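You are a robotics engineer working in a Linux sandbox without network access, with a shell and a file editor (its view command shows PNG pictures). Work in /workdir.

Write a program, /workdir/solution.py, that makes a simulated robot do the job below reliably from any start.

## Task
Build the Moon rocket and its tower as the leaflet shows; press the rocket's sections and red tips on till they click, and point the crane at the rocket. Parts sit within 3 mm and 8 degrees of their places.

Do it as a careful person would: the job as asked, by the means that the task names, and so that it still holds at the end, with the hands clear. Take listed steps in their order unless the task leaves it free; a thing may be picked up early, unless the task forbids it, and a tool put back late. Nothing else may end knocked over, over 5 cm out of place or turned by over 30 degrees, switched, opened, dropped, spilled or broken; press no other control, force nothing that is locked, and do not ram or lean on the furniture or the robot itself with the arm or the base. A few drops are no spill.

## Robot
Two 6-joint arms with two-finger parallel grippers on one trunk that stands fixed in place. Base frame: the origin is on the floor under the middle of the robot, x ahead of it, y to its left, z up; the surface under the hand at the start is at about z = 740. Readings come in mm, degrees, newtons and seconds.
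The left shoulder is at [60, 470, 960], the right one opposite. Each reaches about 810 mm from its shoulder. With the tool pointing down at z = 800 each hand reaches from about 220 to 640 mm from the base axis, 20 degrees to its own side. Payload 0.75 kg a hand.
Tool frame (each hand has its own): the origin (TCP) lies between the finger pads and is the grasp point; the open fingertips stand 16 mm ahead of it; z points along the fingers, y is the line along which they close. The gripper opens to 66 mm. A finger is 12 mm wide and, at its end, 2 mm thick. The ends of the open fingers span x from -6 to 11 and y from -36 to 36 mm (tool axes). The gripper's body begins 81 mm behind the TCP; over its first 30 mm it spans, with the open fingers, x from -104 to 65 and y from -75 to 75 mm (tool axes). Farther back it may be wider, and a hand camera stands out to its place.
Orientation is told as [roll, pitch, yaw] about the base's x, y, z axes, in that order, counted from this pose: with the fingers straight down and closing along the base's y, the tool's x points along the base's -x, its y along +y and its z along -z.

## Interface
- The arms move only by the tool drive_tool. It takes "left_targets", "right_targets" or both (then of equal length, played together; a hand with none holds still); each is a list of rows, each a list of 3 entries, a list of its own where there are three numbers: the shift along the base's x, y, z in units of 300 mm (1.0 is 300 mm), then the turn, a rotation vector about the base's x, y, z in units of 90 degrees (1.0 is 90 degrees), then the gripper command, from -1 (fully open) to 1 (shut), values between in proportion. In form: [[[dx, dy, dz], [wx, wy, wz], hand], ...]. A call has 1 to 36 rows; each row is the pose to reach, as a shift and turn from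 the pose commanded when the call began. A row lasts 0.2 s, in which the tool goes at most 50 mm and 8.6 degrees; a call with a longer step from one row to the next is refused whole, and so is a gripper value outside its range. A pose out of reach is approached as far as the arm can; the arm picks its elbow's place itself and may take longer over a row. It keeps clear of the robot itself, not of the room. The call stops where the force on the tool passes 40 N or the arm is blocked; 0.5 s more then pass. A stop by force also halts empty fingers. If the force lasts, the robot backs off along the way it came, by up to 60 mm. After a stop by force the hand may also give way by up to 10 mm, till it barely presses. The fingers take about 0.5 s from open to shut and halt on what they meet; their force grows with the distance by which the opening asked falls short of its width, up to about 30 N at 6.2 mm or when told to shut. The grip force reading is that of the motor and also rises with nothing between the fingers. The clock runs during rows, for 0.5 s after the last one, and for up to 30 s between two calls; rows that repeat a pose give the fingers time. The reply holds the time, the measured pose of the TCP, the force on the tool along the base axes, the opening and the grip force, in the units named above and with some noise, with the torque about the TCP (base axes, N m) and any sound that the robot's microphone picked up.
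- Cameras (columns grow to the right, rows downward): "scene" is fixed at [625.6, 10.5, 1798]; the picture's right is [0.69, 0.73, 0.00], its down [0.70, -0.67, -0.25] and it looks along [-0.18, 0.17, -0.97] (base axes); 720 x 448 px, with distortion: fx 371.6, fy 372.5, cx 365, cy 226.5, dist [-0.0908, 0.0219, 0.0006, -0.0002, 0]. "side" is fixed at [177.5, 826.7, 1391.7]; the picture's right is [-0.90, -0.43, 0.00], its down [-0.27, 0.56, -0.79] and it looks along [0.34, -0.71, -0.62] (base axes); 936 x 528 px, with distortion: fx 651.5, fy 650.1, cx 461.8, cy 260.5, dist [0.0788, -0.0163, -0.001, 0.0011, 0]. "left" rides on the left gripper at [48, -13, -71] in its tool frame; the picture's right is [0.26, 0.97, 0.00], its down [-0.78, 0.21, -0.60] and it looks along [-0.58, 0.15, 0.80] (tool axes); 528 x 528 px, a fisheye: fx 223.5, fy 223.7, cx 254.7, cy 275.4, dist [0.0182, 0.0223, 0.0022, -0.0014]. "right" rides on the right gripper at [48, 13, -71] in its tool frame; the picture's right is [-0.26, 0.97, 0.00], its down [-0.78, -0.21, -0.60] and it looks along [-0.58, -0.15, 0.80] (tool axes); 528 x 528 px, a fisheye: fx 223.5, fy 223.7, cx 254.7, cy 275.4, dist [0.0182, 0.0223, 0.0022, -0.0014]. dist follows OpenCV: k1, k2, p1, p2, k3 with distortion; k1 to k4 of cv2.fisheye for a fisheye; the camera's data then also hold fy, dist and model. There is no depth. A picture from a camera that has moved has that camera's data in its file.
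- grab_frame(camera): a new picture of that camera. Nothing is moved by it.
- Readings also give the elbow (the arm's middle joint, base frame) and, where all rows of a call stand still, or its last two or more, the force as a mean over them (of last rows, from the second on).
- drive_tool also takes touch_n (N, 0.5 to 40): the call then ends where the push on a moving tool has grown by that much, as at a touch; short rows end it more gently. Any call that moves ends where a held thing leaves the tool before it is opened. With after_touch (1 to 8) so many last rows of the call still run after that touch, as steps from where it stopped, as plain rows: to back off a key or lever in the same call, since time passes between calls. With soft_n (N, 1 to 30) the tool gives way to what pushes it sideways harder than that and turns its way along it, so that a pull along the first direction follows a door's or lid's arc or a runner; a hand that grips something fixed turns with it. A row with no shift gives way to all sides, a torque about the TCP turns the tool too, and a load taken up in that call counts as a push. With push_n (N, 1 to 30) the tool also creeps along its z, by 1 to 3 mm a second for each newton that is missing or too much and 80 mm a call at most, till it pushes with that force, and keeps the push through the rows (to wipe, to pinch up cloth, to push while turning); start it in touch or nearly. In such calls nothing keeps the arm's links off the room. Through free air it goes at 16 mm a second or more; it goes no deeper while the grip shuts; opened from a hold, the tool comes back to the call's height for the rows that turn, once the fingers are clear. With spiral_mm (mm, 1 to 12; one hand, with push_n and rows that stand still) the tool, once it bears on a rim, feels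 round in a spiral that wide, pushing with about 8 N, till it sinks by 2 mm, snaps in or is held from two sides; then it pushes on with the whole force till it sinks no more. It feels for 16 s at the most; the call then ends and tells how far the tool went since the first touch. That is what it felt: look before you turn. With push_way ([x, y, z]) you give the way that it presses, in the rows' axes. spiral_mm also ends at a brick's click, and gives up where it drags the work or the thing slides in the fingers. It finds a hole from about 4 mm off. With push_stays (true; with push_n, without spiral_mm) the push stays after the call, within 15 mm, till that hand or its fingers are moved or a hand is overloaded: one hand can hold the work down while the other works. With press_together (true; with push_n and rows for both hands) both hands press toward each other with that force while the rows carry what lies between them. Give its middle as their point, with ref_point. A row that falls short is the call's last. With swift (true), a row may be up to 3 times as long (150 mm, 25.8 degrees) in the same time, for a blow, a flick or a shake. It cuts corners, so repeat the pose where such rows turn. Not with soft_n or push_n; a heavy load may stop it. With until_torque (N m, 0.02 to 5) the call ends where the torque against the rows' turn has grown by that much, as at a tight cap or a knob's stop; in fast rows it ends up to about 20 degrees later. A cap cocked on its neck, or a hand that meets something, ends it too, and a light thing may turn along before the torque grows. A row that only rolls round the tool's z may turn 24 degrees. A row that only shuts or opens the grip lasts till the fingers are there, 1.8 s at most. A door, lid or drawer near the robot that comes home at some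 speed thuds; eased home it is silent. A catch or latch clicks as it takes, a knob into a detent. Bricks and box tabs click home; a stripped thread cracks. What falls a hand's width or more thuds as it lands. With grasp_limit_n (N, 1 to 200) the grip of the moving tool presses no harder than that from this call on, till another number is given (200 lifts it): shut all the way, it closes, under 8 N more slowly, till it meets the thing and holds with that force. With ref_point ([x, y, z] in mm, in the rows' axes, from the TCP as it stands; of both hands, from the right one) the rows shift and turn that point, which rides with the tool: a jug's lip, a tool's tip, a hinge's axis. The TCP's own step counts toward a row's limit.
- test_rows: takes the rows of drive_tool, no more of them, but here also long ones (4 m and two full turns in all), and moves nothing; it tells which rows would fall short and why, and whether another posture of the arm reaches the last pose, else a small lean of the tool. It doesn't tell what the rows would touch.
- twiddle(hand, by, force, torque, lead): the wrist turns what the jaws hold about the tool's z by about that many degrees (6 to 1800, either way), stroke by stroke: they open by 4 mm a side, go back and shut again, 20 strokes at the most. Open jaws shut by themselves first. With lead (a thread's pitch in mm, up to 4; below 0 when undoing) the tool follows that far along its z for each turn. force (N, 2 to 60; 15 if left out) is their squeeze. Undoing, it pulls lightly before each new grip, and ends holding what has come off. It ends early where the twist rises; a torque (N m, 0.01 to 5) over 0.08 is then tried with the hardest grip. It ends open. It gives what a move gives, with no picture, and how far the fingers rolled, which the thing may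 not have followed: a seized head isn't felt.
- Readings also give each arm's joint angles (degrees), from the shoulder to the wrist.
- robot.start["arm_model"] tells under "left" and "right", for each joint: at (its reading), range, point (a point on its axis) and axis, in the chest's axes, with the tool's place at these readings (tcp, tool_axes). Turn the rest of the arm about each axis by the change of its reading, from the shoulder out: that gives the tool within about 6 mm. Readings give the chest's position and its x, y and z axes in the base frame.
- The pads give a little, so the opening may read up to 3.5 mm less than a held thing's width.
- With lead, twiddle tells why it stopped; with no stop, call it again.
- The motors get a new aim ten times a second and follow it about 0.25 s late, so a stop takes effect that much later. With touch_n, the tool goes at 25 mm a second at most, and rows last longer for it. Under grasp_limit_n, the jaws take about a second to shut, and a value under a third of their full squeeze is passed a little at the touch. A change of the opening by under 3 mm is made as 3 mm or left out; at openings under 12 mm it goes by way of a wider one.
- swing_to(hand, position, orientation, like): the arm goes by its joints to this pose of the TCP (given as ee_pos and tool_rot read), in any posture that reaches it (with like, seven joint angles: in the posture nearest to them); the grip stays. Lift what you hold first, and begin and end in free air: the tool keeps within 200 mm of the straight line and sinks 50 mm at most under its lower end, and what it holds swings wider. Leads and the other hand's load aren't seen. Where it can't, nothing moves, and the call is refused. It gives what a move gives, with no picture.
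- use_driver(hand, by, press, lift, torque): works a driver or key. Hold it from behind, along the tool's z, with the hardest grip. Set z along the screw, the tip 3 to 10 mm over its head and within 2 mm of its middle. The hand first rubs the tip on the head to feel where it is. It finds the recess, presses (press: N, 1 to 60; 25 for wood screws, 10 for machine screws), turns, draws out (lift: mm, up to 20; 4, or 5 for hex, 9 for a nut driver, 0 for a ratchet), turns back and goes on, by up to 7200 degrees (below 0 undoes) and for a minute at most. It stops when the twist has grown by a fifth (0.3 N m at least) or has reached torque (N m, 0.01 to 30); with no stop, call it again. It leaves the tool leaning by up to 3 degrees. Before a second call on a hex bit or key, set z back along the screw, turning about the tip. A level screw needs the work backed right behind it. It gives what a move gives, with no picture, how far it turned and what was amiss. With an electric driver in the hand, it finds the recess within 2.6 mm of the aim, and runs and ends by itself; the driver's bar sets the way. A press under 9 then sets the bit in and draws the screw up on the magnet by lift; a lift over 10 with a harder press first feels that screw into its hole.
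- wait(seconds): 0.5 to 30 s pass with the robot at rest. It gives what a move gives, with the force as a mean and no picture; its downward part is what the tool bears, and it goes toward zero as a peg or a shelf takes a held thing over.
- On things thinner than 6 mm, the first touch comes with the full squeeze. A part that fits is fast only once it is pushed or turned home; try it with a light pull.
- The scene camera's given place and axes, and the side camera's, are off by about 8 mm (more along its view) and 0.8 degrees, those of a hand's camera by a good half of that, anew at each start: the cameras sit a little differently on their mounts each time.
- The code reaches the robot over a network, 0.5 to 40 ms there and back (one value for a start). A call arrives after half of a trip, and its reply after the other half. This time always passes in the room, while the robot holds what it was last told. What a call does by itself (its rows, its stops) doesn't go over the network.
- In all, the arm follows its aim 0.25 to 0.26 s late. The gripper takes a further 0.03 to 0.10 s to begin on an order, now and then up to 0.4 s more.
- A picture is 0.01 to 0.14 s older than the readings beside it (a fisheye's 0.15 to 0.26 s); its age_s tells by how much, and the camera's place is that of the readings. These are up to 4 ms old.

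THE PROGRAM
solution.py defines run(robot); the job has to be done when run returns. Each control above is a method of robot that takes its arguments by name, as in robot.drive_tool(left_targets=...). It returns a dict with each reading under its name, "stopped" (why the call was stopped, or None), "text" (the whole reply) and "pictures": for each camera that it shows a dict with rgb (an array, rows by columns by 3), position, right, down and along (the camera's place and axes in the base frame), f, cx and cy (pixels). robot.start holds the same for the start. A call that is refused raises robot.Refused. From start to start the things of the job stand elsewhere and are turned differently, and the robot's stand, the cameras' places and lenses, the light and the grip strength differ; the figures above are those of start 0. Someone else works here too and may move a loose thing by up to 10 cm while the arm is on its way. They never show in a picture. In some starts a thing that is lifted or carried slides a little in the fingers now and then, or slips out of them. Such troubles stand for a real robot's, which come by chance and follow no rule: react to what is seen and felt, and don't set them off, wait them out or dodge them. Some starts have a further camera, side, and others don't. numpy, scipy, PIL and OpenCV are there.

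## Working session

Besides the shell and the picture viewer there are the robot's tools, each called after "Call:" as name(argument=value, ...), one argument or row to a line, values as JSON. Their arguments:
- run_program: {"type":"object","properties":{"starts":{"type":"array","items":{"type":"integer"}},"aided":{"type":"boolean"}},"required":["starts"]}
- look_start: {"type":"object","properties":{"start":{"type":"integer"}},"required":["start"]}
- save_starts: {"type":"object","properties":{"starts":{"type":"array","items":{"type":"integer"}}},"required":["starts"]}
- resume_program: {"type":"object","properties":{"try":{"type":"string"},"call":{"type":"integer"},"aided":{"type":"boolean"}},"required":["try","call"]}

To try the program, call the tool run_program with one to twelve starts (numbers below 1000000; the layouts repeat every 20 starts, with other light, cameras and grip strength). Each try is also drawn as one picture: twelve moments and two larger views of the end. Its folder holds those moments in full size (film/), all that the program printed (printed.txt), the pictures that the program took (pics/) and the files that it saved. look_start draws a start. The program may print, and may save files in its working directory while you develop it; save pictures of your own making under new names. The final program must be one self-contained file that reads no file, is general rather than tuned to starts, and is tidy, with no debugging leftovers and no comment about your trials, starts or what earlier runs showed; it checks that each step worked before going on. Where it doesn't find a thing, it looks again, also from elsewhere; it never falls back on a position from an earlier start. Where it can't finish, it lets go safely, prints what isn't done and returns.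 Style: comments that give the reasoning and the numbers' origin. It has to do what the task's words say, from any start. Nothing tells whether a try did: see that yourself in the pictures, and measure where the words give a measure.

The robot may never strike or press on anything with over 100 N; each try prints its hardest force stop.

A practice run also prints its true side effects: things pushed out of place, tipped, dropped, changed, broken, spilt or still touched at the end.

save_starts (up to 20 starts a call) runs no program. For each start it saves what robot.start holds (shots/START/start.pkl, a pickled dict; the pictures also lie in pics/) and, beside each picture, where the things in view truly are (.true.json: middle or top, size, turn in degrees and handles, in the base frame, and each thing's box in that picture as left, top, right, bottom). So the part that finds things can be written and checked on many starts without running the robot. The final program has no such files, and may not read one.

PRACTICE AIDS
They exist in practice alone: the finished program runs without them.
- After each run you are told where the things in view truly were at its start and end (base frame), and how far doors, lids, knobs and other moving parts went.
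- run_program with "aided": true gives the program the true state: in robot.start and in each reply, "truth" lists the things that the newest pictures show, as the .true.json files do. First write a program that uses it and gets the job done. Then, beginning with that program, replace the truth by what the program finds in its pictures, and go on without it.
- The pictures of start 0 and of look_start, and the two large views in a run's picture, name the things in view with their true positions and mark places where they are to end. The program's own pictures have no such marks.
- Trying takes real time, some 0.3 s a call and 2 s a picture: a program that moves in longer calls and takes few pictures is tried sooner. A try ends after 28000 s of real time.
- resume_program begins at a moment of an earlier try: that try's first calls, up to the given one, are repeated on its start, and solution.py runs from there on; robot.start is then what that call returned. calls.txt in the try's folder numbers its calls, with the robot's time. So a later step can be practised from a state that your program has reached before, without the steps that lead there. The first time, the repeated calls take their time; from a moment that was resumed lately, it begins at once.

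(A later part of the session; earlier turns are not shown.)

```bash
cd /workdir && cat src/f_rig.py src/g_plan.py
```

```text
# ------------------------------------------------------------------ the robot and what it knows

class Rig:
    """Both arms and the things on the table, kept in step with the pictures.

    One covariance covers the errors of both arms and the places of the landmarks (pad and trays),
    so that every picture of a landmark also calibrates the arm that took it."""

    TRIM = 3.5  # mm; the arm is as stiff as 4 N/mm along its length, and its friction holds back up to about 10 N

    def __init__(self, robot):
        self.robot, self.reply, self.cut_short = robot, robot.start, False
        self.arms = [Arm(hand, robot.start) for hand in ("left", "right")]
        self.sounds = []
        self.begin_with([])

    def take_command(self, arm):
        """Rows count from the commanded pose, which no reading tells; a swing to a pose just above makes it known."""
        place, angles = np.add(self.reply[arm.hand + "_ee_pos"], (0, 0, 15)), list(self.reply[arm.hand + "_tool_rot"])
        with contextlib.suppress(self.robot.Refused):  # the guess at the command is good to some mm, so it will do
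            self.reply = self.robot.swing_to(hand=arm.hand, position=list(place), orientation=angles,
                                             like=list(self.reply[arm.hand + "_joint angles"]))
            arm.read(self.reply)
            arm.take_over(tool_pose(place, angles), sure=True)

    def begin_with(self, landmarks):
        """Starts afresh from landmarks that were seen from afar, and may all be up to 25 mm off the same way."""
        self.things, self.landmarks, size = list(landmarks), landmarks, len(Arm.DOUBT)
        self.states = {arm: k * size + np.arange(size) for k, arm in enumerate(self.arms)}
        self.states.update({body: 2 * size + 3 * k + np.arange(3) for k, body in enumerate(landmarks)})
        self.covariance = np.diag(np.r_[Arm.DOUBT, Arm.DOUBT, np.zeros(3 * len(landmarks))] ** 2)
        self.covariance[2 * size:, 2 * size:] = np.kron(np.ones((len(landmarks),) * 2), np.diag([12, 12, 0]) ** 2)
        for body in landmarks:
            self.loosen(body, 5)

    def loosen(self, landmark, doubt):
        """Allows for a landmark having shifted by doubt (mm), and turned by as much at 150 mm from its middle."""
        self.covariance[self.states[landmark], self.states[landmark]] += np.square([doubt, doubt, doubt / 150])

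    def forget(self, arm, way):
        """The remainder of an arm's error is another one after a way (mm) of 150 or so.

        The other errors are let to wander a little too, or many pictures from one place would make them too sure."""
        states, kept = self.states[arm][Arm.REMAINDER], np.exp(-(way / 150) ** 2)
        arm.error[Arm.REMAINDER] *= kept
        arm.bias *= 0.5 + kept / 2
        self.covariance[states] *= kept
        self.covariance[:, states] *= kept
        self.covariance[states, states] += (1.02 - kept ** 2) * Arm.DOUBT[Arm.REMAINDER] ** 2
        self.covariance[self.states[arm], self.states[arm]] += (0.004 * Arm.DOUBT) ** 2

    def shoot(self, arm):
        picture = Picture(self.robot.grab_frame(camera=arm.hand)["pictures"][arm.hand])
        arm.locate(picture.read @ inverse(arm.given_mount))
        return arm.mounted(picture)

    def fit(self, picture, wanted, free=None, reach=(6, 3), guesses=0):
        """Fits the arms, the landmarks and the free things to a picture; accept() or undo() must follow."""
        root = np.linalg.cholesky(self.covariance)
        linked = {arm: arm.sensitivity() @ root[self.states[arm]] for arm in self.arms}
        linked.update({body: np.eye(6)[:, [0, 1, 5]] @ root[self.states[body]] for body in self.landmarks})
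        return Fit([picture], self.things, wanted, free or {}, linked, reach, guesses)

    def accept(self, fit):
        root, size = np.linalg.cholesky(self.covariance), len(self.covariance)
        self.covariance = root @ np.linalg.inv(fit.information)[:size, :size] @ root.T
        for arm in self.arms:
            arm.error += root[self.states[arm]] @ fit.x[:size]
            arm.locate()

    def drive(self, arm, poses, rest=0, **options):
        """Commands poses, in as many calls as it takes; a stop ends them."""
        poses, start = poses + poses[-1:] * rest, arm.T
        for first in range(0, len(poses), 36):
            batch = poses[first:first + 36]
            self.reply = self.robot.drive_tool(**{arm.hand + "_targets": [arm.row(T) for T in batch]}, **options)
            arm.command = batch[-1]
            self.sounds += [line for line in self.reply["text"].splitlines() if line.startswith("heard")]
            self.cut_short = bool(self.reply["stopped"]) or "out of reach" in self.reply["text"]
            if self.cut_short:
                break
        for each in self.arms:
            each.read(self.reply)
        if self.cut_short:  # the robot then holds the hand where it is, by a command that can only be guessed
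            arm.take_over(arm.chain.frames(arm.q + arm.lead(arm.q, 0))[2], sure=False)
        step = gap(start, arm.T)
        self.forget(arm, norm(step[:3]) + 200 * norm(step[3:]))
        arm.locate()

    def follow(self, arm, path, rest=1, free=True, **options):
        """Runs through joint angles. A way that ends in free air tells how far the command must lead the joints."""
        self.drive(arm, arm.commands(path), rest, **options)
        if free and not self.cut_short:
            # Most of what one move misses by is chance, so only a part of it is learned.
            arm.bias += 0.45 * (arm.chain.angles(arm.command) - arm.q - arm.lead(arm.q, arm.slack) - arm.bias)

    def move(self, arm, goal, stride=20, rest=1, free=True, **options):
        self.follow(arm, arm.line(arm.T, goal, stride), rest, free, **options)

    def grip(self, arm, opening, force=200):
        arm.opening = opening
        self.drive(arm, [arm.command], 2, grasp_limit_n=force)

    def bear(self, arm, line, force):
        """Commands the hand onto the upright through a pose, at its present height, pushing down with a force (N)."""
        q = arm.angles(shift(0, 0, arm.T[2, 3] - line[2, 3]) @ line)
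        steps = np.linspace(arm.chain.angles(arm.command), q + arm.lead(q, 0) + force * arm.yielding(), 4)[1:]
        self.drive(arm, [arm.chain.frames(step)[2] for step in steps], 1)

    def press(self, arm, line, most, done):
        """Pushes down along the upright through a pose, harder and harder up to most (N) or until done(), and lets up.

        As the push changes, the joints' friction lets the hand stray by some mm, and the stack leans with it.
        A click then jerks the stack and unlatches a joint below, so each stray is made up for before the next step."""
        trim, force = np.zeros(2), 0

        def push():
            self.bear(arm, shift(*trim) @ line, force)
            stray = (arm.T - line)[:2, 3]
            trim[:] = np.clip(trim - 0.8 * stray, -self.TRIM, self.TRIM)
            return norm(stray)

        # The robot would stop at a reading of 40 N.
        while force < most and not done() and norm(arm.force) < 34:
            force += 4
            for _ in range(3):
                if push() < 0.7 or done():
                    break
        while force > 0:
            trim *= max(force - 8, 0) / force
            force = max(force - 8, 0)
            push()

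    def stir(self, arm, centre, radius, force):
        """Takes the tool out from a pose, round it and back while it bears down, for a part to drop into its hole."""
        angles = np.radians(np.arange(0, 481, 24))
        radii = radius * np.minimum(np.minimum(angles, angles[::-1]) / np.radians(72), 1)
        path = arm.angles(np.array([shift(r * np.cos(a), r * np.sin(a)) @ centre for a, r in zip(angles, radii)]))
        self.drive(arm, arm.commands(path, force), 1)
# ------------------------------------------------------------------ planning

GRIP_POINT = shift(2, 0, 6)  # the middle of the pads' ends, in the tool's frame
FINGER_GAP = 8.0  # between each open finger and the part: thrice the usual error of an approach
STRETCH = 0.983  # of the arm's length; the elbow is then bent by 21 degrees
ROUND = 15  # a round part is tried at headings this far apart


class Kind:
    """How the parts of one shape are handled.

    period is the turn that leaves the shape the same, width its size between the fingers,
    grips the points (x, z) for the middle of the pads, headings the ways that the hand may face; force is the grip (N).
    neck is the height of a shoulder that the fingertips can push on, and their opening there."""

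    def __init__(self, name, period, width, grips, headings=(0,), force=24, neck=None):
        self.name, self.shape, self.period, self.width = name, SHAPES[name], period, width
        self.force, self.neck = force, neck
        self.opening = min(OPEN, width + 2 * FINGER_GAP)
        self.skin = self.shape.skin(6)
        self.spins = np.array([turn("z", angle) for angle in range(0, 360, period)])
        tilts = [sign * tilt for tilt in (12, 24, 34, 43, 49, 54, 62, 75, 90, 105) for sign in (1, -1)] + [0]
        # The first grip is the surest, and an upright hand sees the pad best and presses straightest.
        options = [(0.2 * rank, grip, heading) for rank, grip in enumerate(grips) for heading in headings]
        options = list(itertools.product(options, tilts))
        self.holds = np.array([upright(x, 0, z, heading) @ turn("y", -tilt) @ TOOL_DOWN @ inverse(GRIP_POINT)
                               for (_, (x, z), heading), tilt in options])
        self.costs = np.array([cost + 0.4 * (tilt / 45) ** 2 for (cost, _, _), tilt in options])


KINDS = {kind.name: kind for kind in (
    Kind("tail", 90, 60.2, [(0, 23)], range(0, 90, ROUND)),
    Kind("fin", 360, 3.8, [(4, 25), (10, 22), (16, 18)], (0, 180), force=200),
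    Kind("first", ROUND, 50.2, [(0, 60), (0, 70)], neck=(80.4, 27)),
    Kind("booster", ROUND, 26, [(0, 80), (0, 91)]),
    Kind("tip", ROUND, 26, [(0, 13)], force=19, neck=(15, 13)),  # a thin shell: the full squeeze of 30 N can shatter it
    Kind("ring", ROUND, 50.2, [(0, 14)], neck=(16.2, 27)),
    Kind("second", ROUND, 50.2, [(0, 34)], neck=(56.6, 21)),
    Kind("third", ROUND, 35, [(0, 21)], neck=(39.6, 17)),
    Kind("capsule", ROUND, 25, [(0, 15)], neck=(27.3, 10)),
    Kind("escape", ROUND, 14.8, [(0, 14)], neck=(11.2, 9.5)),
    Kind("tower", 90, 26.4, [(0, 80), (0, 92)]),
    Kind("crane", 360, 26, [(0, 19), (-7, 20), (-13, 21), (-19, 21)], (0, 180)),
)}


class Outline:
    """An arm's hand and forearm as points, to measure how much room they have.

    Room is the distance from the nearest thing as a share of what is comfortable:
    5 mm for the fingers and what they carry, 15 mm for the rest, whose size is less well known."""

    LEAST = 0.4

    def __init__(self, arm):
        self.arm = arm
        y = -13 * arm.side
        self.body = Shape([box(*span, "hand") for span in (
            (-35, 25, -80, 80, -103, -72), (-30, 30, -20, 20, -135, -103),  # the fingers' rail, the motor
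            (25, 63, y - 12, y + 12, -95, -75),  # the camera
            (-122, -77, -22, 22, -142, -92), (-77, -30, -22, 22, -142, -100),  # an unused camera, its bracket
            (-45, 25, -40, 40, -220, -135))]).skin(9)  # the wrist
        blade, knuckle = FINGERS[1]
        self.finger = np.vstack([blade.skin(4), knuckle.skin(8)])
        self.forearm = Shape([box(0, arm.chain.fore, -30, 30, -30, 30, "hand")]).skin(20)

    def room(self, q, opening, bodies, load=np.zeros((0, 3)), between=None):
        """The room at the joint angles q. load are points that ride with the tool, between a body amid the fingers."""
        joints, axes, _ = self.arm.chain.frames(q + self.arm.error[:6])
        finger = self.finger + (0, opening / 2, 0)
        points = np.vstack([apply(self.arm.tool_at(q), np.vstack([finger, finger * (1, -1, 1), load, self.body])),
                            apply(pose(joints[2], np.c_[axes[3], axes[1], np.cross(axes[3], axes[1])]), self.forearm)])
        comfort = np.where(np.arange(len(points)) < 2 * len(finger) + len(load), 5.0, 15.0)
        room = ((points[:, 2] - TABLE_Z) / comfort).min()
        if between:
            room = min(room, between.distance(points[comfort > 5]).min() / 10)
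        for body in bodies:
            local = apply(inverse(body.T), points)
            near = np.all((local > body.shape.low - 45) & (local < body.shape.high + 45), axis=1)
            if near.any():
                room = min(room, (body.shape.distance(local[near]) / comfort[near]).min())
        return room


def strain(arm, tools):
    """How awkward tool poses are for an arm: 0 for an easy one, inf for one that it can't take."""
    q, stretch = arm.angles(tools), arm.chain.stretch(tools)
    # What lies just beyond a comfortable stretch is reached by leaning the hand; that lifts the upper arm too.
    q[..., 1] -= np.radians(300) * np.clip(stretch - STRETCH, 0, 0.012)
    spare = np.degrees(np.minimum(q - arm.chain.limits[:, 0], arm.chain.limits[:, 1] - q))
    roll, pitch, spin = np.moveaxis(np.degrees(q[..., 3:]), -1, 0)
    # A straight elbow or wrist is singular: small shifts of the tool then need large turns.
    cost = (np.maximum(stretch - 0.9, 0) / 0.065) ** 3 + (np.maximum(stretch - STRETCH, 0) / 0.005) ** 2 \
        + (np.maximum(32 - pitch, 0) / 12) ** 2 + 0.5 * (roll / 90) ** 2 + 0.3 * (spin / 150) ** 2
    possible = (stretch < 1.008) & (stretch > 0.4) & (pitch > 14) & np.all(spare > (5, 1.5, 2, 12, 5, 12), axis=-1)
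    return np.where(possible, cost, np.inf)


def leaned(arm, tool, pivot):
    """The tool's pose, leaned about a point toward the shoulder if the arm would be too straight.

    3.5 degrees is what the play of a peg or slot takes while it is only just entered."""
    wrist = arm.chain.wrist(tool)
    excess = norm(wrist) * (1 - STRETCH / arm.chain.stretch(tool))
    axis = np.cross(wrist, wrist + arm.chain.shoulder - pivot) * (1, 1, 0)
    angle = np.clip(excess * norm(wrist) / (norm(axis) + 1), 0, np.radians(3.5))
    return pose(pivot, rotation(unit(axis) * angle)) @ shift(*-pivot) @ tool


def on_tiptoe(tool, height):
    """The tool's pose, shifted for the lowest corners of its fingers to be on the z axis at some height."""
    end = apply(tool, FINGER_END)
    lowest = end[:, 2].min()
    return shift(*-end[end[:, 2] < lowest + 3, :2].mean(0), height - lowest) @ tool


class Station:
    """A pose that a part may be put at or taken from, coming straight down by rise (mm)."""

    def __init__(self, T, rise, step=None):
        self.T, self.rise, self.step = T, rise, step


class Leg:
    """The first carry of a series: an arm takes a part in this hold and puts it at a station, on its way to a goal.

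    At each end, spin is the turn of the part's shape that is meant, and rise the height at which the hand is free."""

    def __init__(self, planner, series):
        take, put = series[:2]
        _, arm, hold, _ = take
        self.arm, self.hold = planner.outlines[arm].arm, planner.kind.holds[hold]
        self.station, self.goal = planner.stations[put[0]], planner.stations[series[-1][0]]
        self.spin, self.end_spin = (planner.kind.spins[end[3]] for end in (take, put))
        self.rise, self.end_rise = (planner.rises[end[0], hold, end[3]] for end in (take, put))


class Planner:
    """Finds the cheapest series of carries that brings a part to one of its goals.

    A part that no one hand can both take and fit is set down on the way and taken anew.
    Postures are priced all at once; the slow test for room is made only for those on the cheapest series."""

    LEG_COST = 4.0  # a further carry is about as risky as the most awkward posture

    def __init__(self, outlines, part, goals, rests, bodies, chance=0.0):
        """chance adds so much at random to the costs, lest a series that has failed be tried over and over."""
        self.outlines, self.kind = outlines, KINDS[part.name]
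        self.bodies = [body for body in bodies if body is not part]
        self.stations = [Station(part.T, 0)] + goals + rests
        self.goals = np.arange(len(goals)) + 1
        kind, places = self.kind, np.array([station.T for station in self.stations])
        self.tools = places[:, None, None] @ kind.spins @ kind.holds[:, None]  # station, hold, spin
        # The hand has to get high enough for the fingertips to clear the part, or for the part to clear its peg.
        tops = np.array([apply(T, kind.skin)[:, 2].max() for T in places])
        self.rises = np.maximum(tops[:, None, None] + 22 - self.tools[..., 2, 3],
                                np.array([station.rise for station in self.stations])[:, None, None])
        raised = self.tools.copy()
        raised[..., 2, 3] += self.rises
        self.costs = np.stack([np.maximum(strain(outline.arm, self.tools), strain(outline.arm, raised))
                               for outline in outlines], 1) + kind.costs[:, None] / 2  # station, arm, hold, spin
        self.costs += chance * np.random.default_rng().random(self.costs.shape[:3])[..., None]
        for k, outline in enumerate(outlines):
            corners = outline.body[ConvexHull(outline.body).vertices]
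            self.costs[:, k][(self.tools[..., 2, :3] @ corners.T).min(-1) + self.tools[..., 2, 3] < TABLE_Z + 6] = np.inf
        self.tested = np.zeros(self.costs.shape, bool)
        self.least = self.costs.min(-1)

    def test(self, index):
        station, arm, hold, spin = index
        outline, tool = self.outlines[arm], self.tools[station, hold, spin]
        part, room = Body(self.kind.name, self.kind.shape, self.stations[station].T), 1.0
        # The test begins 3 mm up, since the fingertips are meant to come close to what a low part stands on.
        for height in np.linspace(3, self.rises[station, hold, spin], 3):
            q = outline.arm.angles(leaned(outline.arm, shift(0, 0, height) @ tool, part.T[:3, 3] + (0, 0, height)))
            room = min(room, outline.room(q, self.kind.opening, self.bodies, between=part))
            if room < outline.LEAST:
                break
        self.costs[index] += 8 * (1 - room) ** 2 if room >= outline.LEAST else np.inf
        self.tested[index] = True
        self.least[index[:3]] = self.costs[index[:3]].min()

    def cheapest(self):
        """The cost and the takes and puts (station, arm, hold, spin) of the cheapest series of up to three carries."""
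        least = self.least.reshape(len(self.stations), -1)
        reached, trail, best = np.r_[0, np.full(len(least) - 1, np.inf)], [], (np.inf, [])
        for _ in range(3):
            taken = reached[:, None] + least
            put = taken.min(0) + least + self.LEG_COST
            trail.insert(0, (taken.argmin(0), put.argmin(1)))
            reached = put.min(1)
            station = self.goals[reached[self.goals].argmin()]
            if reached[station] < best[0]:
                best = reached[station], []
                for came_from, carried_by in trail:
                    way = np.unravel_index(carried_by[station], self.least.shape[1:])
                    ends = came_from[carried_by[station]], station
                    best[1][:0] = [(end, *way, self.costs[(end, *way)].argmin()) for end in ends]
                    station = ends[0]
            reached[self.goals] = np.inf
        return best

    def plan(self):
        """What the cheapest series with room enough costs beyond one easy carry, and its first carry (or None)."""
        for _ in range(3000):
            cost, series = self.cheapest()
            untested = [index for index in series if not self.tested[index]]
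            if not series:
                break
            if not untested:
                return cost - self.LEG_COST, Leg(self, series)
            for index in untested:
                self.test(index)
        return np.inf, None


def floor_under(landmarks, spots):
    """The height of the flat surface under spots (x, y), and how far each is from the nearest edge of one."""
    height, margin = np.full(len(spots), TABLE_Z), np.full(len(spots), np.inf)
    for body in landmarks:
        floor = body.shape.solids[0].corners.max(0)
        beyond = (abs((spots - body.T[:2, 3]) @ body.T[:2, :2]) - floor[:2]).max(1)
        height[beyond < 0] += floor[2]
        margin = np.minimum(margin, abs(beyond))
    return height, margin


def lattice(low, high, spacing):
    return np.stack(np.meshgrid(*(np.arange(a, b, spacing) for a, b in zip(low, high))), -1).reshape(-1, 2)


def resting_places(landmarks, things, kind, lying=None):
    """Free, flat spots between and on the landmarks, where a part can be stood, or be laid as it lies at a pose."""
    attitudes = [turn("z", yaw) for yaw in range(0, kind.period, 30)]
    foot, wide = norm(kind.skin[kind.skin[:, 2] < 1, :2]).max(), kind.shape.radius_xy
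    if lying is not None:
        centred = pose(axes=lying[:3, :3]) @ shift(*-kind.shape.middle)
        attitudes += [upright(0, 0, -apply(centred, kind.skin)[:, 2].min(), yaw) @ centred for yaw in range(0, 360, 45)]
        foot = wide = max(wide, kind.shape.radius)
    outline = ConvexHull(np.vstack([apply(body.T, body.shape.solids[0].corners)[:, :2] for body in landmarks]))
    grid = lattice(outline.min_bound, outline.max_bound, 12)
    grid = grid[(grid @ outline.equations[:, :2].T + outline.equations[:, 2]).max(1) < -foot]
    height, margin = floor_under(landmarks, grid)
    spots, flat = np.c_[grid, height], margin > foot + 10
    for body in things:
        solids = [solid for solid in body.shape.solids if solid.corners[:, 2].max() > PAD_TOP + 1] \
            if body in landmarks else body.shape.solids
        for solid, height in itertools.product(solids, (3, 10)):
            flat &= solid.distance(apply(inverse(body.T), spots + (0, 0, height))) > wide + 14
    chosen = []
    for spot in spots[flat]:
        if all(norm(spot - other) > 30 for other in chosen):
            chosen.append(spot)
    return [Station(shift(*spot) @ attitude, 15) for spot in chosen for attitude in attitudes]


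def next_carry(outlines, landmarks, bodies, loose, goals, chance=0.0):
    """The cost of the best way to any of these goals, its first carry (None if there is no way) and its part."""
    kind, plans = KINDS[goals[0].step.name], []
    for part in (part for part in loose if part.name == kind.name):
        free = [goal for goal in goals if all(other is part or norm((other.T - goal.T)[:3, 3]) > 25 for other in loose)]
        rests = resting_places(landmarks, [body for body in bodies if body is not part], kind, part.T if lies(part) else None)
        plans.append((*(Planner(outlines, part, free, rests, bodies, chance).plan() if free else (np.inf, None)), part))
    # A part that lies has the fewest ways to a place, so it gets first choice.
    return min(plans, key=lambda plan: (plan[1] is None, not lies(plan[2]), plan[0]))


def route(outline, goal, bodies):
    """Joint angles that take the hand and its load up, across and down to a pose, or None.

    The way is as low as there is room for; where going over things won't do, it leads round them."""
    arm = outline.arm
    load = apply(arm.held.local, KINDS[arm.held.name].skin) if arm.held else np.zeros((0, 3))
    bodies = [body for body in bodies if not body.rides(arm)]

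    def room(path):
        return min(outline.room(q, max(arm.width, arm.opening), bodies, load) for q in path)

    def raised(T, z):
        """T at another height, drawn in toward the shoulder where the arm would get too straight."""
        high = shift(0, 0, z - T[2, 3]) @ T
        wrist, longest = arm.chain.wrist(high), max(0.97 * (arm.chain.upper + arm.chain.fore), norm(arm.chain.wrist(T)))
        inward = max(norm(wrist[:2]) - np.sqrt(max(longest ** 2 - wrist[2] ** 2, 1)), 0)
        return shift(*-inward * unit(wrist[:2])) @ high

    ends, options = (arm.T, goal), [(0.3, None)]
    way = unit(goal[:2, 3] - arm.T[:2, 3])
    for aside, extra in itertools.product((0, 130, -130, 240, -240), (0, 20, 45, 75, 110, 150, 200, 260, 320)):
        tops = [raised(T, max(arm.T[2, 3], goal[2, 3]) + extra) for T in ends]
        up, down = arm.line(arm.T, tops[0], 20), arm.line(tops[1], goal, 20)
        corners = [up[-1], arm.feasible(arm.angles(tops[1]))]
        if aside:
            middle = shift(-aside * way[1], aside * way[0]) @ arm.tool_at(np.mean(corners, 0))
            if strain(arm, middle) > 6:
                continue
            corners.insert(1, arm.angles(middle))
        # The arm trails its command, so it would cut the corners if their rows weren't repeated.
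        across = [q for start, end in zip(corners, corners[1:]) for q in [start] + arm.sweep(start, end)]
        fine = across + [(a + b) / 2 for a, b in zip(across, across[1:])]
        # Fast travel wants more than twice the room of slow work; the ways up and down begin where it is tight.
        options.append((min(room(fine) / 2.4, room(up[1:] + down[:-1] + across[:1]) / 0.8), up + across + across[-1:] + down))
        if options[-1][0] >= 1 or (aside and max(margin for margin, _ in options) > 0.6):
            break
    return max(options, key=lambda option: option[0])[1]
```

```bash
cd /workdir && cat src/h_find.py src/i_steps.py
```

```text
# ------------------------------------------------------------------ finding things

HUE_PLANE = np.array([(1, -1, 0) / np.sqrt(2), (1, 1, -2) / np.sqrt(6)]).T  # the two directions across grey


class Evidence:
    """For every other pixel of a picture: how much better each paint explains it than the known things do."""

    def __init__(self, picture, grounds, others, former=()):
        """grounds are what things stand on, and former such grounds as have been moved a little."""
        self.picture, self.eye = picture, picture.T[:3, 3]
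        colour = cv2.resize(picture.rgb, None, fx=0.5, fy=0.5, interpolation=cv2.INTER_AREA)
        self.size = colour.shape[:2]
        pixels = lattice((0.5, 0.5), picture.rgb.shape[1::-1], 2)
        self.rays = picture.rays(pixels)
        self.depth, index, _, self.paint = cast(grounds, self.eye, self.rays)
        self.paint[index < 0] = PAINT["wood"]
        # The hand is modelled only roughly, so a wide border round it is left out.
        hand = (cast(picture.fingers, self.eye, self.rays)[1] >= 0).reshape(self.size).astype(np.uint8)
        self.valid = picture.shows(pixels) & (cv2.dilate(hand, np.ones((9, 9))).ravel() == 0)
        colour, spots = colour.reshape(-1, 3), (self.eye + self.depth[:, None] * self.rays)[:, :2]
        near = self.valid & (cast(former, self.eye, self.rays)[1] < 0) & np.all((spots > WORK_AREA[0]) & (spots < WORK_AREA[1]), axis=1)
        logs, level = np.log(colour + 6), colour.mean(1)
        misses = logs - PAINT_LOG[self.paint]
        tint = self.colour_cast(misses[near & (colour.max(1) < 248)])  # a colour that is clipped has lost its hue
        self.likelihood = np.array([self.judge(logs - tint, level, paint) for paint in range(len(PAINTS))], np.float32)
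        # A ground also explains whatever has its own commonest colour, however much glare has changed that.
        for paint in np.flatnonzero(np.bincount(self.paint[near]) > 500):
            own = self.judge(logs - self.colour_cast(misses[near & (self.paint == paint)]), level, paint)
            self.likelihood[paint] = np.maximum(self.likelihood[paint], own)
        self.explain(others)

    @staticmethod
    def colour_cast(misses):
        """The commonest difference between the ground's colours and the usual ones: the camera's tint and exposure."""
        tint = np.median(misses, 0) if len(misses) else np.zeros(3)
        for _ in range(6):
            weight = np.exp(-(norm((misses - tint) @ HUE_PLANE) / 0.1) ** 2 - ((misses - tint).mean(1) / 0.5) ** 2)
            tint = tint + weight @ (misses - tint) / (weight.sum() + 1)
        return tint

    def judge(self, logs, level, paint):
        """A paint's log likelihood. Its hue may be bleached, or tinted by the ground; shade darkens it at little cost."""
        slack, miss = PAINT_SLACK[paint], logs - PAINT_LOG[paint]
        own, tint = 0.2 * np.sqrt(slack) * PAINT_LOG[paint] @ HUE_PLANE, 0.12 * slack * (PAINT_LOG @ HUE_PLANE)[self.paint]
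        x, y = (miss @ HUE_PLANE - tint * (slack > 1.3)).T
        noise, brighter = (0.04 + 2 / (level + 6)) ** 2, miss.mean(1)
        a, b, c = (own[i] * own[j] + tint[:, i] * tint[:, j] + noise * (i == j) for i, j in ((0, 0), (0, 1), (1, 1)))
        return -0.5 * ((c * x * x - 2 * b * x * y + a * y * y) / (a * c - b * b) + np.log(a * c - b * b)
                       + (brighter / np.where(brighter > 0, 0.25 * slack, 0.6)) ** 2)

    def explain(self, bodies):
        """Takes more things as known."""
        depth, index, _, paint = cast(bodies, self.eye, self.rays)
        front = (index >= 0) & (depth < self.depth)
        self.depth[front], self.paint[front] = depth[front], paint[front]
        known = self.likelihood[self.paint, np.arange(len(self.paint))]
        # What neither paint explains says nothing for either of them, hence the floor.
        self.gain = np.clip(np.maximum(self.likelihood, -1) - np.maximum(known, -1), -3, 3) / 3
        self.valid &= self.paint != PAINT["unknown"]

    def weigh(self, points, paints, normals=None):
        """The gains at points, and the pixels that a square millimetre there covers (none where it is hidden)."""
        sight = self.eye - points
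        distance = norm(sight)
        column, row = np.moveaxis(np.clip(self.picture.project(points) / 2, 0, np.array(self.size[::-1]) - 1).astype(int), -1, 0)
        at = row * self.size[1] + column
        facing = 1 if normals is None else np.maximum((sight * normals).sum(-1), 0) / distance
        return self.gain[paints, at], facing * (self.picture.focal / distance) ** 2 * (distance < self.depth[at] + 12) * self.valid[at]


class Finder:
    """Looks for things of one shape: first by their colours at every pose, then by their edges at the best few."""

    def __init__(self, name, shape, headings, period=None):
        self.name, self.shape, self.random = name, shape, np.random.default_rng(0)
        # Lines drawn at random meet a surface evenly, so their entry points are a fair sample of it.
        body, hits = Body(name, shape, shift(z=TABLE_Z + 40 * shape.radius) @ shift(*-shape.middle)), []
        for way in unit(self.random.normal(size=(80, 3))):
            eye = apply(body.T, shape.middle) + 20 * shape.radius * way
            across = unit(np.cross(way, self.random.normal(size=(30, 3)))) * np.sqrt(self.random.random((30, 1)))
            rays = unit(across / 20 - way)
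            depth, index, normal, paint = cast([body], eye, rays)
            hits += list(np.c_[apply(inverse(body.T), eye + depth[:, None] * rays), normal, paint][index >= 0])
        hits = self.random.permutation(hits)[:400]
        self.points, self.normals, self.paints = hits[:, :3], hits[:, 3:6], hits[:, 6].astype(int)
        grid = self.random.uniform(shape.low, shape.high, (4000, 3))
        self.centre = grid[shape.distance(grid) < 0].mean(0)
        self.headings, self.rests = headings, list(self.toppled(period)) if period else []

    def toppled(self, period):
        """The other ways to rest on a floor: those where tipping by 10 degrees either way would lift the centre."""
        corners = np.vstack([solid.corners for solid in self.shape.solids]) - self.centre
        for axis in "yx" if period == 360 else "y":
            angles = np.arange(0, 360, 2)
            heights = np.array([-apply(turn(axis, angle), corners)[:, 2].min() for angle in angles])
            lowest = np.min([np.roll(heights, k) for k in range(-5, 6)], axis=0)
            for angle, height in zip(angles[heights == lowest], heights[heights == lowest]):
                if 0 < angle < (360 if period == 360 else 181) and (axis, angle) != ("x", 180):
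                    yield shift(z=height) @ turn(axis, angle) @ shift(*-self.centre)

    def weigh(self, views, poses, count=None):
        """Gains and weights: view x pose x surface point."""
        axes = np.swapaxes(poses[:, :3, :3], 1, 2)
        points, normals = self.points[:count] @ axes + poses[:, None, :3, 3], self.normals[:count] @ axes
        return np.swapaxes([view.weigh(points, self.paints[:count], normals) for view in views], 0, 1)

    def scores(self, views, poses, count=None):
        return np.concatenate([self.weigh(views, poses[first:first + 2000], count).prod(0).sum(0).mean(1)
                               for first in range(0, len(poses), 2000)])

    def candidates(self, views, spots, rests, headings):
        """Scores and poses for a centre over any of the spots (x, y, floor): a few turns at each of the best places."""
        poses, paints = [], np.flatnonzero(np.bincount(self.paints) > len(self.paints) / 8)
        for rest in rests:
            weighed = [view.weigh(spots + (0, 0, apply(rest, self.centre)[2]), paints[:, None]) for view in views]
            promise = sum(gain.max(0) * weight for gain, weight in weighed)
            turned = np.array([turn("z", angle) @ rest for angle in headings])
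            poses += [shift(*spot) @ turned for spot in spots[np.argsort(-promise)[:800 // len(rests)]]]
        poses = np.concatenate(poses)
        poses, found = poses[np.argsort(-self.scores(views, poses, 50))], []
        for _ in range(4):
            centres = poses[:, :2, :3] @ self.centre + poses[:, :2, 3]
            here = norm(centres - centres[:1]) < 0.8 * self.shape.radius
            rivals, poses = poses[here][:400], poses[~here]
            rivals = rivals[np.argsort(-self.scores(views, rivals))] if len(rivals) else rivals
            for _ in range(4):
                if len(rivals):
                    found.append(self.polish(views, rivals[0]))
                    cos = ((rivals[:, :3, :3] * rivals[0, :3, :3]).sum((1, 2)) - 1) / 2
                    rivals = rivals[cos < np.cos(np.radians(20))]
        return found

    def polish(self, views, T):
        for size in 0.1 * self.shape.radius * np.array([1, 0.5, 0.25]):
            middle = shift(*apply(T, self.centre))
            steps = self.random.normal(size=(40, 3)) * (size, size, 40 * size / self.shape.radius) * (np.arange(40) > 0)[:, None]
            poses = np.array([middle @ upright(x, y, 0, yaw) @ inverse(middle) @ T for x, y, yaw in steps])
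            scores = self.scores(views, poses)
            T = poses[scores.argmax()]
        return scores.max(), T

    def verify(self, views, T, others):
        """Fits a candidate to the four clearest views of it; returns it, and the share of its edges borne out."""
        body, clearness = Body(self.name, self.shape, T), self.weigh(views, T[None])[1].sum((1, 2))
        share, count = Fit([views[k].picture for k in np.argsort(clearness)[-4:]], others + [body], [body],
                           {body: resting_spread(body, 0.05 * self.shape.radius + 1.5)}, None, (9, 4, 3), 300).seen(body)
        return body, share * count / (count + 10)

    def find(self, views, spots, others):
        """The likeliest thing (or None), and the share of its edges borne out."""
        best, top = (0.0, None, 0.0), None
        # Most things stand, so that is tried first and gets the benefit of the doubt.
        for rests, headings, bonus in (([shift(*-self.centre[:2])], self.headings, 0.08), (self.rests, range(0, 360, ROUND), 0)):
            found = self.candidates(views, spots, rests, headings) if rests and best[2] < 0.8 else []
            for score, T in sorted((candidate for candidate in found if candidate[0] > 0), key=lambda candidate: -candidate[0]):
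                # The merit counts the colours' evidence and the edges'; a true thing shows 90 % of its edges at most.
                merit = bonus + 0.5 * np.log(score / (top or score))
                if merit + 0.9 > best[0]:
                    body, share = self.verify(views, T, others)
                    core = apply(body.T, (self.points[:40] + self.centre) / 2)
                    if all((other.distance(core) < 0.5).mean() < 0.4 for other in others):  # not inside another thing
                        best, top = max(best, (merit + share, body, share), key=lambda result: result[0]), top or score
        return best[1:]


def resting_spread(part, doubt):
    """How a part that rests on something flat may be off: in place and heading, and a little in lean if it lies."""
    middle = part.T @ shift(*part.shape.middle)
    lean = 1.5 * doubt if lies(part) else 0
    free = spread_about(shift(*middle[:3, 3]), part.T, doubt, doubt, 0.1 * lean, lean, lean, doubt * min(80 / part.shape.radius, 2.5))
    if part.name == "fin" and not lean:  # its holder lets it lean by some 10 degrees either way
        free = np.c_[free, spread_about(part.T, part.T, 0, 0, 0, 2 * doubt)]
    return free
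# ------------------------------------------------------------------ the leaflet

class Step:
    """One part's place: its pose on the part of an earlier step (base; None is the pad).

    entry is the height above that place at which the part first meets its peg or slot,
    and aside how far along the base's x it must keep from that place on its way down."""

    def __init__(self, title, name, base, local, entry, clicks=False, aside=0.0):
        self.title, self.name, self.base, self.local = title, name, base, local
        self.entry, self.clicks, self.aside = entry, clicks, aside
        self.part, self.fast = None, False  # what is in this place, and whether it has clicked

    def ground(self, pad):
        return self.base.part if self.base else pad

    def station(self, pad):
        return Station(self.ground(pad).T @ self.local, self.entry + 8, self)


def leaflet_steps():
    """The leaflet's steps in its order; the steps within one inner list may come in any order."""
    tail = Step("tail section", "tail", None, upright(ROCKET_X, 0, PAD_TOP, 45), 9.9)
    fins = [Step("fin", "fin", tail, turn("z", yaw) @ shift(FIN_RADIUS), 34.2) for yaw in (0, 90, 180, 270)]
    first = Step("first stage", "first", tail, shift(z=34.2), 8.9, True)
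    # A booster stands only 1.4 mm from the tail, and would land on its rim if it came straight down.
    boosters = [Step("booster", "booster", None, shift(ROCKET_X + side * BOOSTER_OFFSET, 0, PAD_TOP), 11.9, aside=side * 7)
                for side in (-1, 1)]
    tips = [Step("red tip", "tip", booster, shift(z=99.1), 7.8, True) for booster in boosters]
    ring = Step("black ring", "ring", first, shift(z=80.4), 8.9, True)
    second = Step("second stage", "second", ring, shift(z=16.2), 9.0, True)
    third = Step("third stage", "third", second, shift(z=56.6), 8.8, True)
    capsule = Step("capsule", "capsule", third, shift(z=39.6), 7.8, True)
    escape = Step("escape tower", "escape", capsule, shift(z=27.3), 6.6, True)
    lower = Step("lower tower section", "tower", None, shift(TOWER_X, 0, PAD_TOP), 11.9)
    upper = Step("upper tower section", "tower", lower, shift(z=100.2), 11.8)
    crane = Step("crane", "crane", upper, shift(z=100.2), 11.8)  # its jib is along the pad's x, toward the rocket
    return [[tail], fins, [first], boosters, tips, [ring], [second], [third], [capsule], [escape], [lower], [upper], [crane]]


def rehearse(outlines, pad, trays, loose, obstacles):
    """What each step would cost with the pad at some place, worked out on copies of the parts; 20 stands for no way."""
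    loose = [Body(part.name, part.shape, part.T) for part in loose]
    bodies, costs = [pad, *trays, *loose, *obstacles], []
    for group in leaflet_steps():
        while goals := [step.station(pad) for step in group if step.part is None]:
            cost, leg, part = next_carry(outlines, [pad, *trays], bodies, loose, goals)
            goal = leg.goal if leg else goals[0]
            goal.step.part, part.T = part, goal.T
            loose.remove(part)
            costs.append(min(cost, 20))
    return np.array(costs)
```

```bash
cd /workdir && cat src/j_survey.py
```

```text
# ------------------------------------------------------------------ getting about, and keeping track

class Mishap(Exception):
    """A step didn't work out; it may be tried again."""


class Surveyor(Rig):
    """Knows where everything is: the landmarks, the loose parts and what must not be touched.

    Whatever a picture fails to show at its place goes into lost, to be searched for."""

    # Large parts are looked for first, so that their pixels aren't taken for small ones.
    KIT = "first second tail tower tower booster booster ring third crane tip tip fin fin fin fin capsule escape".split()
    # The share of its edges that a thing must show. True things mostly show 60 % or more, wrong places under 40 %.
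    SURE, FOUND, MISSED = 0.6, 0.5, 0.35
    PLENTY = 100  # points on the pad's edges; fewer may all be on one straight edge, and fit anywhere along it
    # Heights, headings and tilts of the hand for seeing a spot from several sides.
    VIEWS = (210, 0, 10), (185, -40, 10), (185, 40, 10), (165, 0, -10)

    def __init__(self, robot):
        super().__init__(robot)
        self.outlines = {arm: Outline(arm) for arm in self.arms}
        self.obstacles = [Body("stand", stand_shape(), np.eye(4))]
        self.pad, self.trays, self.loose, self.lost, self.parked = None, [], [], [], set()
        self.finders = {name: Finder(name, kind.shape, range(0, kind.period, ROUND), kind.period) for name, kind in KINDS.items()}
        for name, shape, headings in (("leaflet", leaflet_shape(), range(-45, 46, ROUND)),  # it faces its reader
                                      ("green tray", tray_shape("green"), range(0, 180, ROUND)),
                                      ("blue tray", tray_shape("blue"), range(0, 180, ROUND)),
                                      ("pad", pad_shape(), range(0, 360, ROUND))):
            self.finders[name] = Finder(name, shape, headings)

    def built(self):
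        return [body for body in self.things if body not in self.landmarks + self.loose]

    # -------------------------------------------------------------- moving

    def travel(self, arm, goal):
        path = route(self.outlines[arm], goal, self.things + self.obstacles)
        if path is None:
            raise Mishap("there is no room on the way")
        self.parked.discard(arm)
        self.follow(arm, path, rest=2)
        if self.cut_short:
            raise Mishap("the arm was stopped on its way")
        # No friction is as large as 2.5 degrees, so the robot must then have changed its command by itself.
        if not arm.sure or abs(arm.q - path[-1]).max() > np.radians(2.5):
            self.take_command(arm)
            self.move(arm, goal, 8, rest=2)

    def park(self, arm):
        """Takes a hand to the side of the table, out of the other's way and the scene camera's."""
        if arm not in self.parked:
            self.travel(arm, shift(280, arm.side * 520, 1040) @ TOOL_DOWN)
            self.parked.add(arm)

    def work_with(self, arm):
        for other in self.arms:
            if other is not arm:
                self.park(other)

    def correct(self, arm, goal, tolerance, tries=2):
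        """Friction leaves a move off by about a millimetre each way, by chance, so another may do better."""
        for _ in range(tries):
            miss = goal[:3, 3] - arm.T[:3, 3]
            if norm(miss[:2]) < tolerance and abs(miss[2]) < 1.8:
                break
            self.move(arm, goal, 4)

    def view(self, arm, point, height, heading, tilt):
        """Brings a hand's camera to where it has a point of the table in view, ahead of the fingers, if it can."""
        way = point[:2] - arm.chain.shoulder[:2]
        for higher, back, ahead in sorted(itertools.product((0, 50, 110, 180), (0, 50, 100), (0, 20)), key=sum):
            x, y = arm.chain.shoulder[:2] + unit(way) * np.clip(norm(way) - 70 - back, 250, 510 + 3 * ahead - back)
            goal = upright(x, y, TABLE_Z + height + higher, bearing(way) + heading) @ turn("y", -tilt - ahead) @ TOOL_DOWN
            load = apply(arm.held.local, KINDS[arm.held.name].skin) if arm.held else np.zeros((0, 3))
            others = [body for body in self.things + self.obstacles if body is not arm.held]
            if strain(arm, goal) < 3 and self.outlines[arm].room(arm.angles(goal), OPEN, others, load) > 2.4:
                self.work_with(arm)
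                arm.opening = arm.opening if arm.held else OPEN
                self.travel(arm, goal)
                return True
        return False

    def nearest_arm(self, point):
        return min(self.arms, key=lambda arm: (arm.held is None, norm(point[:2] - arm.chain.shoulder[:2])))

    # -------------------------------------------------------------- looking

    def shown(self, fit, body):
        """The share of a body's edges that fit, and their number.

        Glare can wipe out a flat thing's edges, so what is built on it may vouch for it."""
        share, count = fit.seen(body)
        return max(share, fit.seen(body, *(part for part in self.built() if part.rides(body)))[0]), count

    def missed(self, fit, body):
        """Whether a picture that shows enough of a body's place doesn't show the body; a lost one must show well."""
        share, count = self.shown(fit, body)
        return (count < self.PLENTY or share < self.SURE) if body in self.lost else (count > 40 and share < self.MISSED)

    def look(self, picture, free=None, reach=(9, 3), guesses=300, without=()):
        """Fits the arm, the landmarks and the free things to a picture of a hand.

        A tray that doesn't fit is just left out, since each part on it is looked for by itself."""
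        free, covariance = free or {}, self.covariance.copy()
        fixed = [body for body in self.things if body not in [*self.loose, *free] and not any(map(body.rides, without))]
        fit = self.fit(picture, fixed + list(free), free, reach, guesses)
        share, count = self.shown(fit, self.pad)
        if self.pad in fixed and share < self.SURE and count >= self.PLENTY:  # a wider search catches it after a nudge
            fit.undo()
            self.loosen(self.pad, 8)
            fit = self.fit(picture, fixed + list(free), free, (max(reach[0], 30), 9, 3), max(guesses, 2000))
            if self.shown(fit, self.pad)[0] < max(share + 0.15, self.SURE) or fit.seen(self.pad)[1] < self.PLENTY:
                fit.undo()
                self.covariance = covariance.copy()
                fit = self.fit(picture, fixed + list(free), free, reach, guesses)
        moved = [body for body in self.landmarks if body in fixed and self.missed(fit, body)]
        gone = self.pad in moved and (count >= self.PLENTY or self.pad in self.lost)
        self.lost = [body for body in self.lost if body not in fixed] + [self.pad] * gone
        if not moved:
            self.accept(fit)
            return fit
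        fit.undo()
        self.covariance = covariance
        return self.look(picture, free, reach, guesses, [*without, *moved])

    def check_on_others(self, picture, but):
        """Refines the loose parts that a picture shows from near by, and notes those that have gone."""
        for part in self.loose:
            if part not in [but, *self.lost] and norm(part.T[:3, 3] - picture.T[:3, 3]) < 260:
                fit = Fit([picture], self.things, [part], {part: resting_spread(part, 1.5)}, None, (8, 3), 100)
                if self.missed(fit, part):
                    self.lost.append(part)
                if fit.seen(part)[0] < 0.7 or fit.seen(part)[1] < 40:
                    fit.undo()

    def scout(self, arm, point, views=VIEWS, reach=(12, 4), guesses=500, without=()):
        """Pictures of a spot from several sides. Each keeps its place beside the nearest landmark as that is refined."""
        pictures = []
        for view in views:
            if self.view(arm, point, *view):
                pictures.append(self.shoot(arm))
                self.look(pictures[-1], None, reach, guesses, without)
                pictures[-1].freeze(min(self.landmarks, key=lambda body: norm(body.T[:2, 3] - point[:2])))
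        return pictures

    # -------------------------------------------------------------- finding

    def spots(self, spacing, middle=None, radius=np.inf):
        """Where a thing may rest (x, y, floor): anywhere within reach, or near some point."""
        grid = lattice(*WORK_AREA, spacing)
        grid = grid if middle is None else grid[norm(grid - middle[:2]) < radius]
        return np.c_[grid, floor_under(self.landmarks, grid)[0]]

    def settle_on_floor(self, part):
        """Makes a loose part ride on the tray or pad that it rests on."""
        middle = apply(part.T, part.shape.middle)[None, :2]
        part.attach(next((body for body in self.landmarks if floor_under([body], middle)[0] > TABLE_Z), None))

    def find_landmarks(self):
        """Finds the leaflet, the trays and the pad: in the scene camera's picture, or else from a raised hand."""
        found, stand = {}, self.obstacles[:1]
        spots = np.insert(lattice((200, -650), (900, 650), 14), 2, TABLE_Z, axis=1)
        for arm, y in [(None, 0)] * 2 + [(arm, arm.side * y) for y in (250, 0, 100) for arm in self.arms]:
            if arm and not self.view(arm, np.array([450, y]), 300, 0, 10):
                continue
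            picture = self.shoot(arm) if arm else Picture(self.robot.grab_frame(camera="scene")["pictures"]["scene"])
            picture.freeze()
            view = Evidence(picture, [], stand + list(found.values()))
            for name in ("leaflet", "green tray", "blue tray", "pad"):
                if name not in found:
                    body, share = self.finders[name].find([view], spots[spots[:, 0] > 480] if name == "leaflet" else spots,
                                                          stand + list(found.values()))
                    if share > (0.4 if name == "leaflet" else 0.6):  # the leaflet's print hides many of its edges
                        found[name] = body
                        view.explain([body])
            if len(found) == 4:
                self.obstacles[1:] = [found["leaflet"]]
                self.pad, self.trays = found["pad"], [found["green tray"], found["blue tray"]]
                self.begin_with([*self.trays, self.pad])
                self.loose, self.lost = [], []
                return
        raise Mishap("the leaflet, the trays and the pad weren't all found")

    def align(self, pictures):
        """Makes the trays and some pictures agree, since parts are told by how they differ from their ground."""
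        play = spread(1.5, 1.5, 1.5, 0.3, 0.3, 0.3)
        for picture in pictures:
            picture.freeze()
        for tray in self.trays:
            near = [picture for picture in pictures if norm(picture.T[:2, 3] - tray.T[:2, 3]) < 230]
            fit = Fit(near, self.things, [tray], {tray: spread(10, 10, yaw=3), **dict.fromkeys(near, play)}, None, (30, 9, 3), 2000)
            if self.missed(fit, tray):
                fit.undo()
                self.relocate(tray, near)
            self.loosen(tray, 2)
        for picture in pictures:
            Fit([picture], self.things, self.landmarks, {picture: play}, None, (8, 3), 100)

    def find_parts(self, names, pictures, spots):
        """Looks for loose parts at spots in pictures of the hands, and returns the names of those that weren't found."""
        others = self.obstacles + [body for body in self.things if body not in self.landmarks]
        views, missing = [Evidence(picture, self.landmarks, others) for picture in pictures], list(names)
        # A find that is faint or lies may be a piece of another part, so it has to wait till those are accounted for.
        for choosy, name in itertools.product((True, False), names):
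            part, share = self.finders[name].find(views, spots, self.things) if views and name in missing else (None, 0)
            if share > self.FOUND and not (choosy and (share < self.SURE or lies(part))):
                missing.remove(name)
                self.settle_on_floor(part)
                self.things.append(part)
                self.loose.append(part)
                for view in views:
                    view.explain([part])
                    # Each part that is found also pins the pictures down better for the smaller ones to come.
                    Fit([view.picture], self.things, self.things, {view.picture: spread(0.7, 0.7, 0.7, 0.15, 0.15, 0.15)}, None, (3,))
        return missing

    def search_round(self, names, point, views, radius):
        pictures = self.scout(self.nearest_arm(point), point, views)
        self.align(pictures)
        return self.find_parts(names, pictures, self.spots(4, point, radius))

    def search(self, names, near):
        """Looks for parts round a point, then round the landmarks, then all over the table."""
        names = self.search_round(names, near, self.VIEWS, 170)
        wider = [body.T[:2, 3] for body in self.landmarks] + list(lattice((320, -480), (700, 500), 240))
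        for point in sorted(wider, key=lambda point: norm(point - near[:2])):
            if names:
                names = self.search_round(names, point, self.VIEWS[:3], 200)
        if names:
            raise Mishap(f"the {names[0]} is nowhere to be seen")

    def calibrate(self, arm):
        """Learns an arm's errors roughly. Till then its readings and the landmarks may together be 45 px off.

        So wide a search can go astray, so it counts only if the pad then fits well; the trays just lead the way."""
        for view in (240, 0, 10), (210, 35, 25), (210, -35, 20), (290, 0, 0), (180, 0, 30):
            if self.view(arm, self.pad.T[:3, 3], *view):
                fit = self.fit(self.shoot(arm), self.landmarks, None, (48, 20, 9, 4), 4000)
                share, count = fit.seen(self.pad)
                if share > self.SURE and count >= self.PLENTY:
                    self.accept(fit)
                    for tray in self.trays:
                        self.loosen(tray, 5)
                    return
                fit.undo()
        raise Mishap(f"the {arm.hand} hand can't make out the pad")

    def survey(self):
        """Finds all loose parts anew. While nothing is built, the landmarks and the arms' errors are found anew too."""
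        built, pictures = self.built(), []
        if not built:
            for arm in self.arms:
                self.park(arm)
            self.find_landmarks()
        # The arm that sees the pad from nearer goes first, which leaves less in doubt for the other.
        for arm in sorted(self.arms, key=lambda arm: arm is not self.nearest_arm(self.pad.T[:3, 3])):
            if not built:
                self.calibrate(arm)
            # A far tray's plain edges are easily taken for others, so trays count only from near by.
            pictures += self.scout(arm, self.pad.T[:3, 3], ((210, 35, 25), (210, -35, 20)), (24, 9, 3), 2000, self.trays)
            for tray, other in itertools.permutations(self.trays):
                if self.nearest_arm(tray.T[:3, 3]) is arm:
                    pictures += self.scout(arm, tray.T[:3, 3], self.VIEWS, (24, 9, 3), 2000, [other])
        self.things, self.loose, self.lost = self.landmarks + built, [], [self.pad] * (self.pad in self.lost)
        self.recover()
        self.align(pictures)
        spots, missing = self.spots(4), collections.Counter(self.KIT) - collections.Counter(part.name for part in built)
        missing = self.find_parts(list(missing.elements()), pictures, spots[spots[:, 2] == TABLE_Z + TRAY_FLOOR])
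        if missing:
            self.search(missing, self.trays[0].T[:3, 3])

    def relocate(self, landmark, pictures):
        """Finds a tray or the pad that was moved, if it can; what stands on it goes along."""
        grounds = [body for body in self.landmarks if body is not landmark]
        others = [body for body in self.things + self.obstacles if not body.rides(landmark)]
        views = [Evidence(picture, grounds, others, [landmark]) for picture in pictures]
        spots = self.spots(8, landmark.T[:3, 3], 140) * (1, 1, 0) + (0, 0, TABLE_Z)
        body, share = self.finders[landmark.name].find(views, spots, others) if views else (None, 0)
        if share > self.FOUND:
            # A tray looks the same either way round, and a shove doesn't turn it so far.
            landmark.T = upright(*body.T[:3, 3], yaw_of(landmark.T) + wrap(yaw_of(body.T) - yaw_of(landmark.T), 180))
            self.loosen(landmark, 3)
        return share > self.FOUND

    def recover(self):
        """Searches for whatever is lost. A part can be searched for only with empty hands."""
        if self.pad in self.lost:
            self.lost.remove(self.pad)  # it may show again from elsewhere
            middle = self.pad.T[:3, 3]
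            pictures = self.scout(self.nearest_arm(middle), middle, ((260, 0, 10), (230, -40, 10), (230, 40, 10)))
            if self.pad in self.lost:
                if not self.relocate(self.pad, pictures):
                    raise Mishap("the pad isn't to be found")
                self.lost.remove(self.pad)
        parts = sorted(self.lost, key=lambda part: self.KIT.index(part.name))
        if parts and not any(arm.held for arm in self.arms):
            for part in parts:
                for listed in (self.lost, self.loose, self.things):
                    listed.remove(part)
            self.search([part.name for part in parts], parts[0].T[:3, 3])
```

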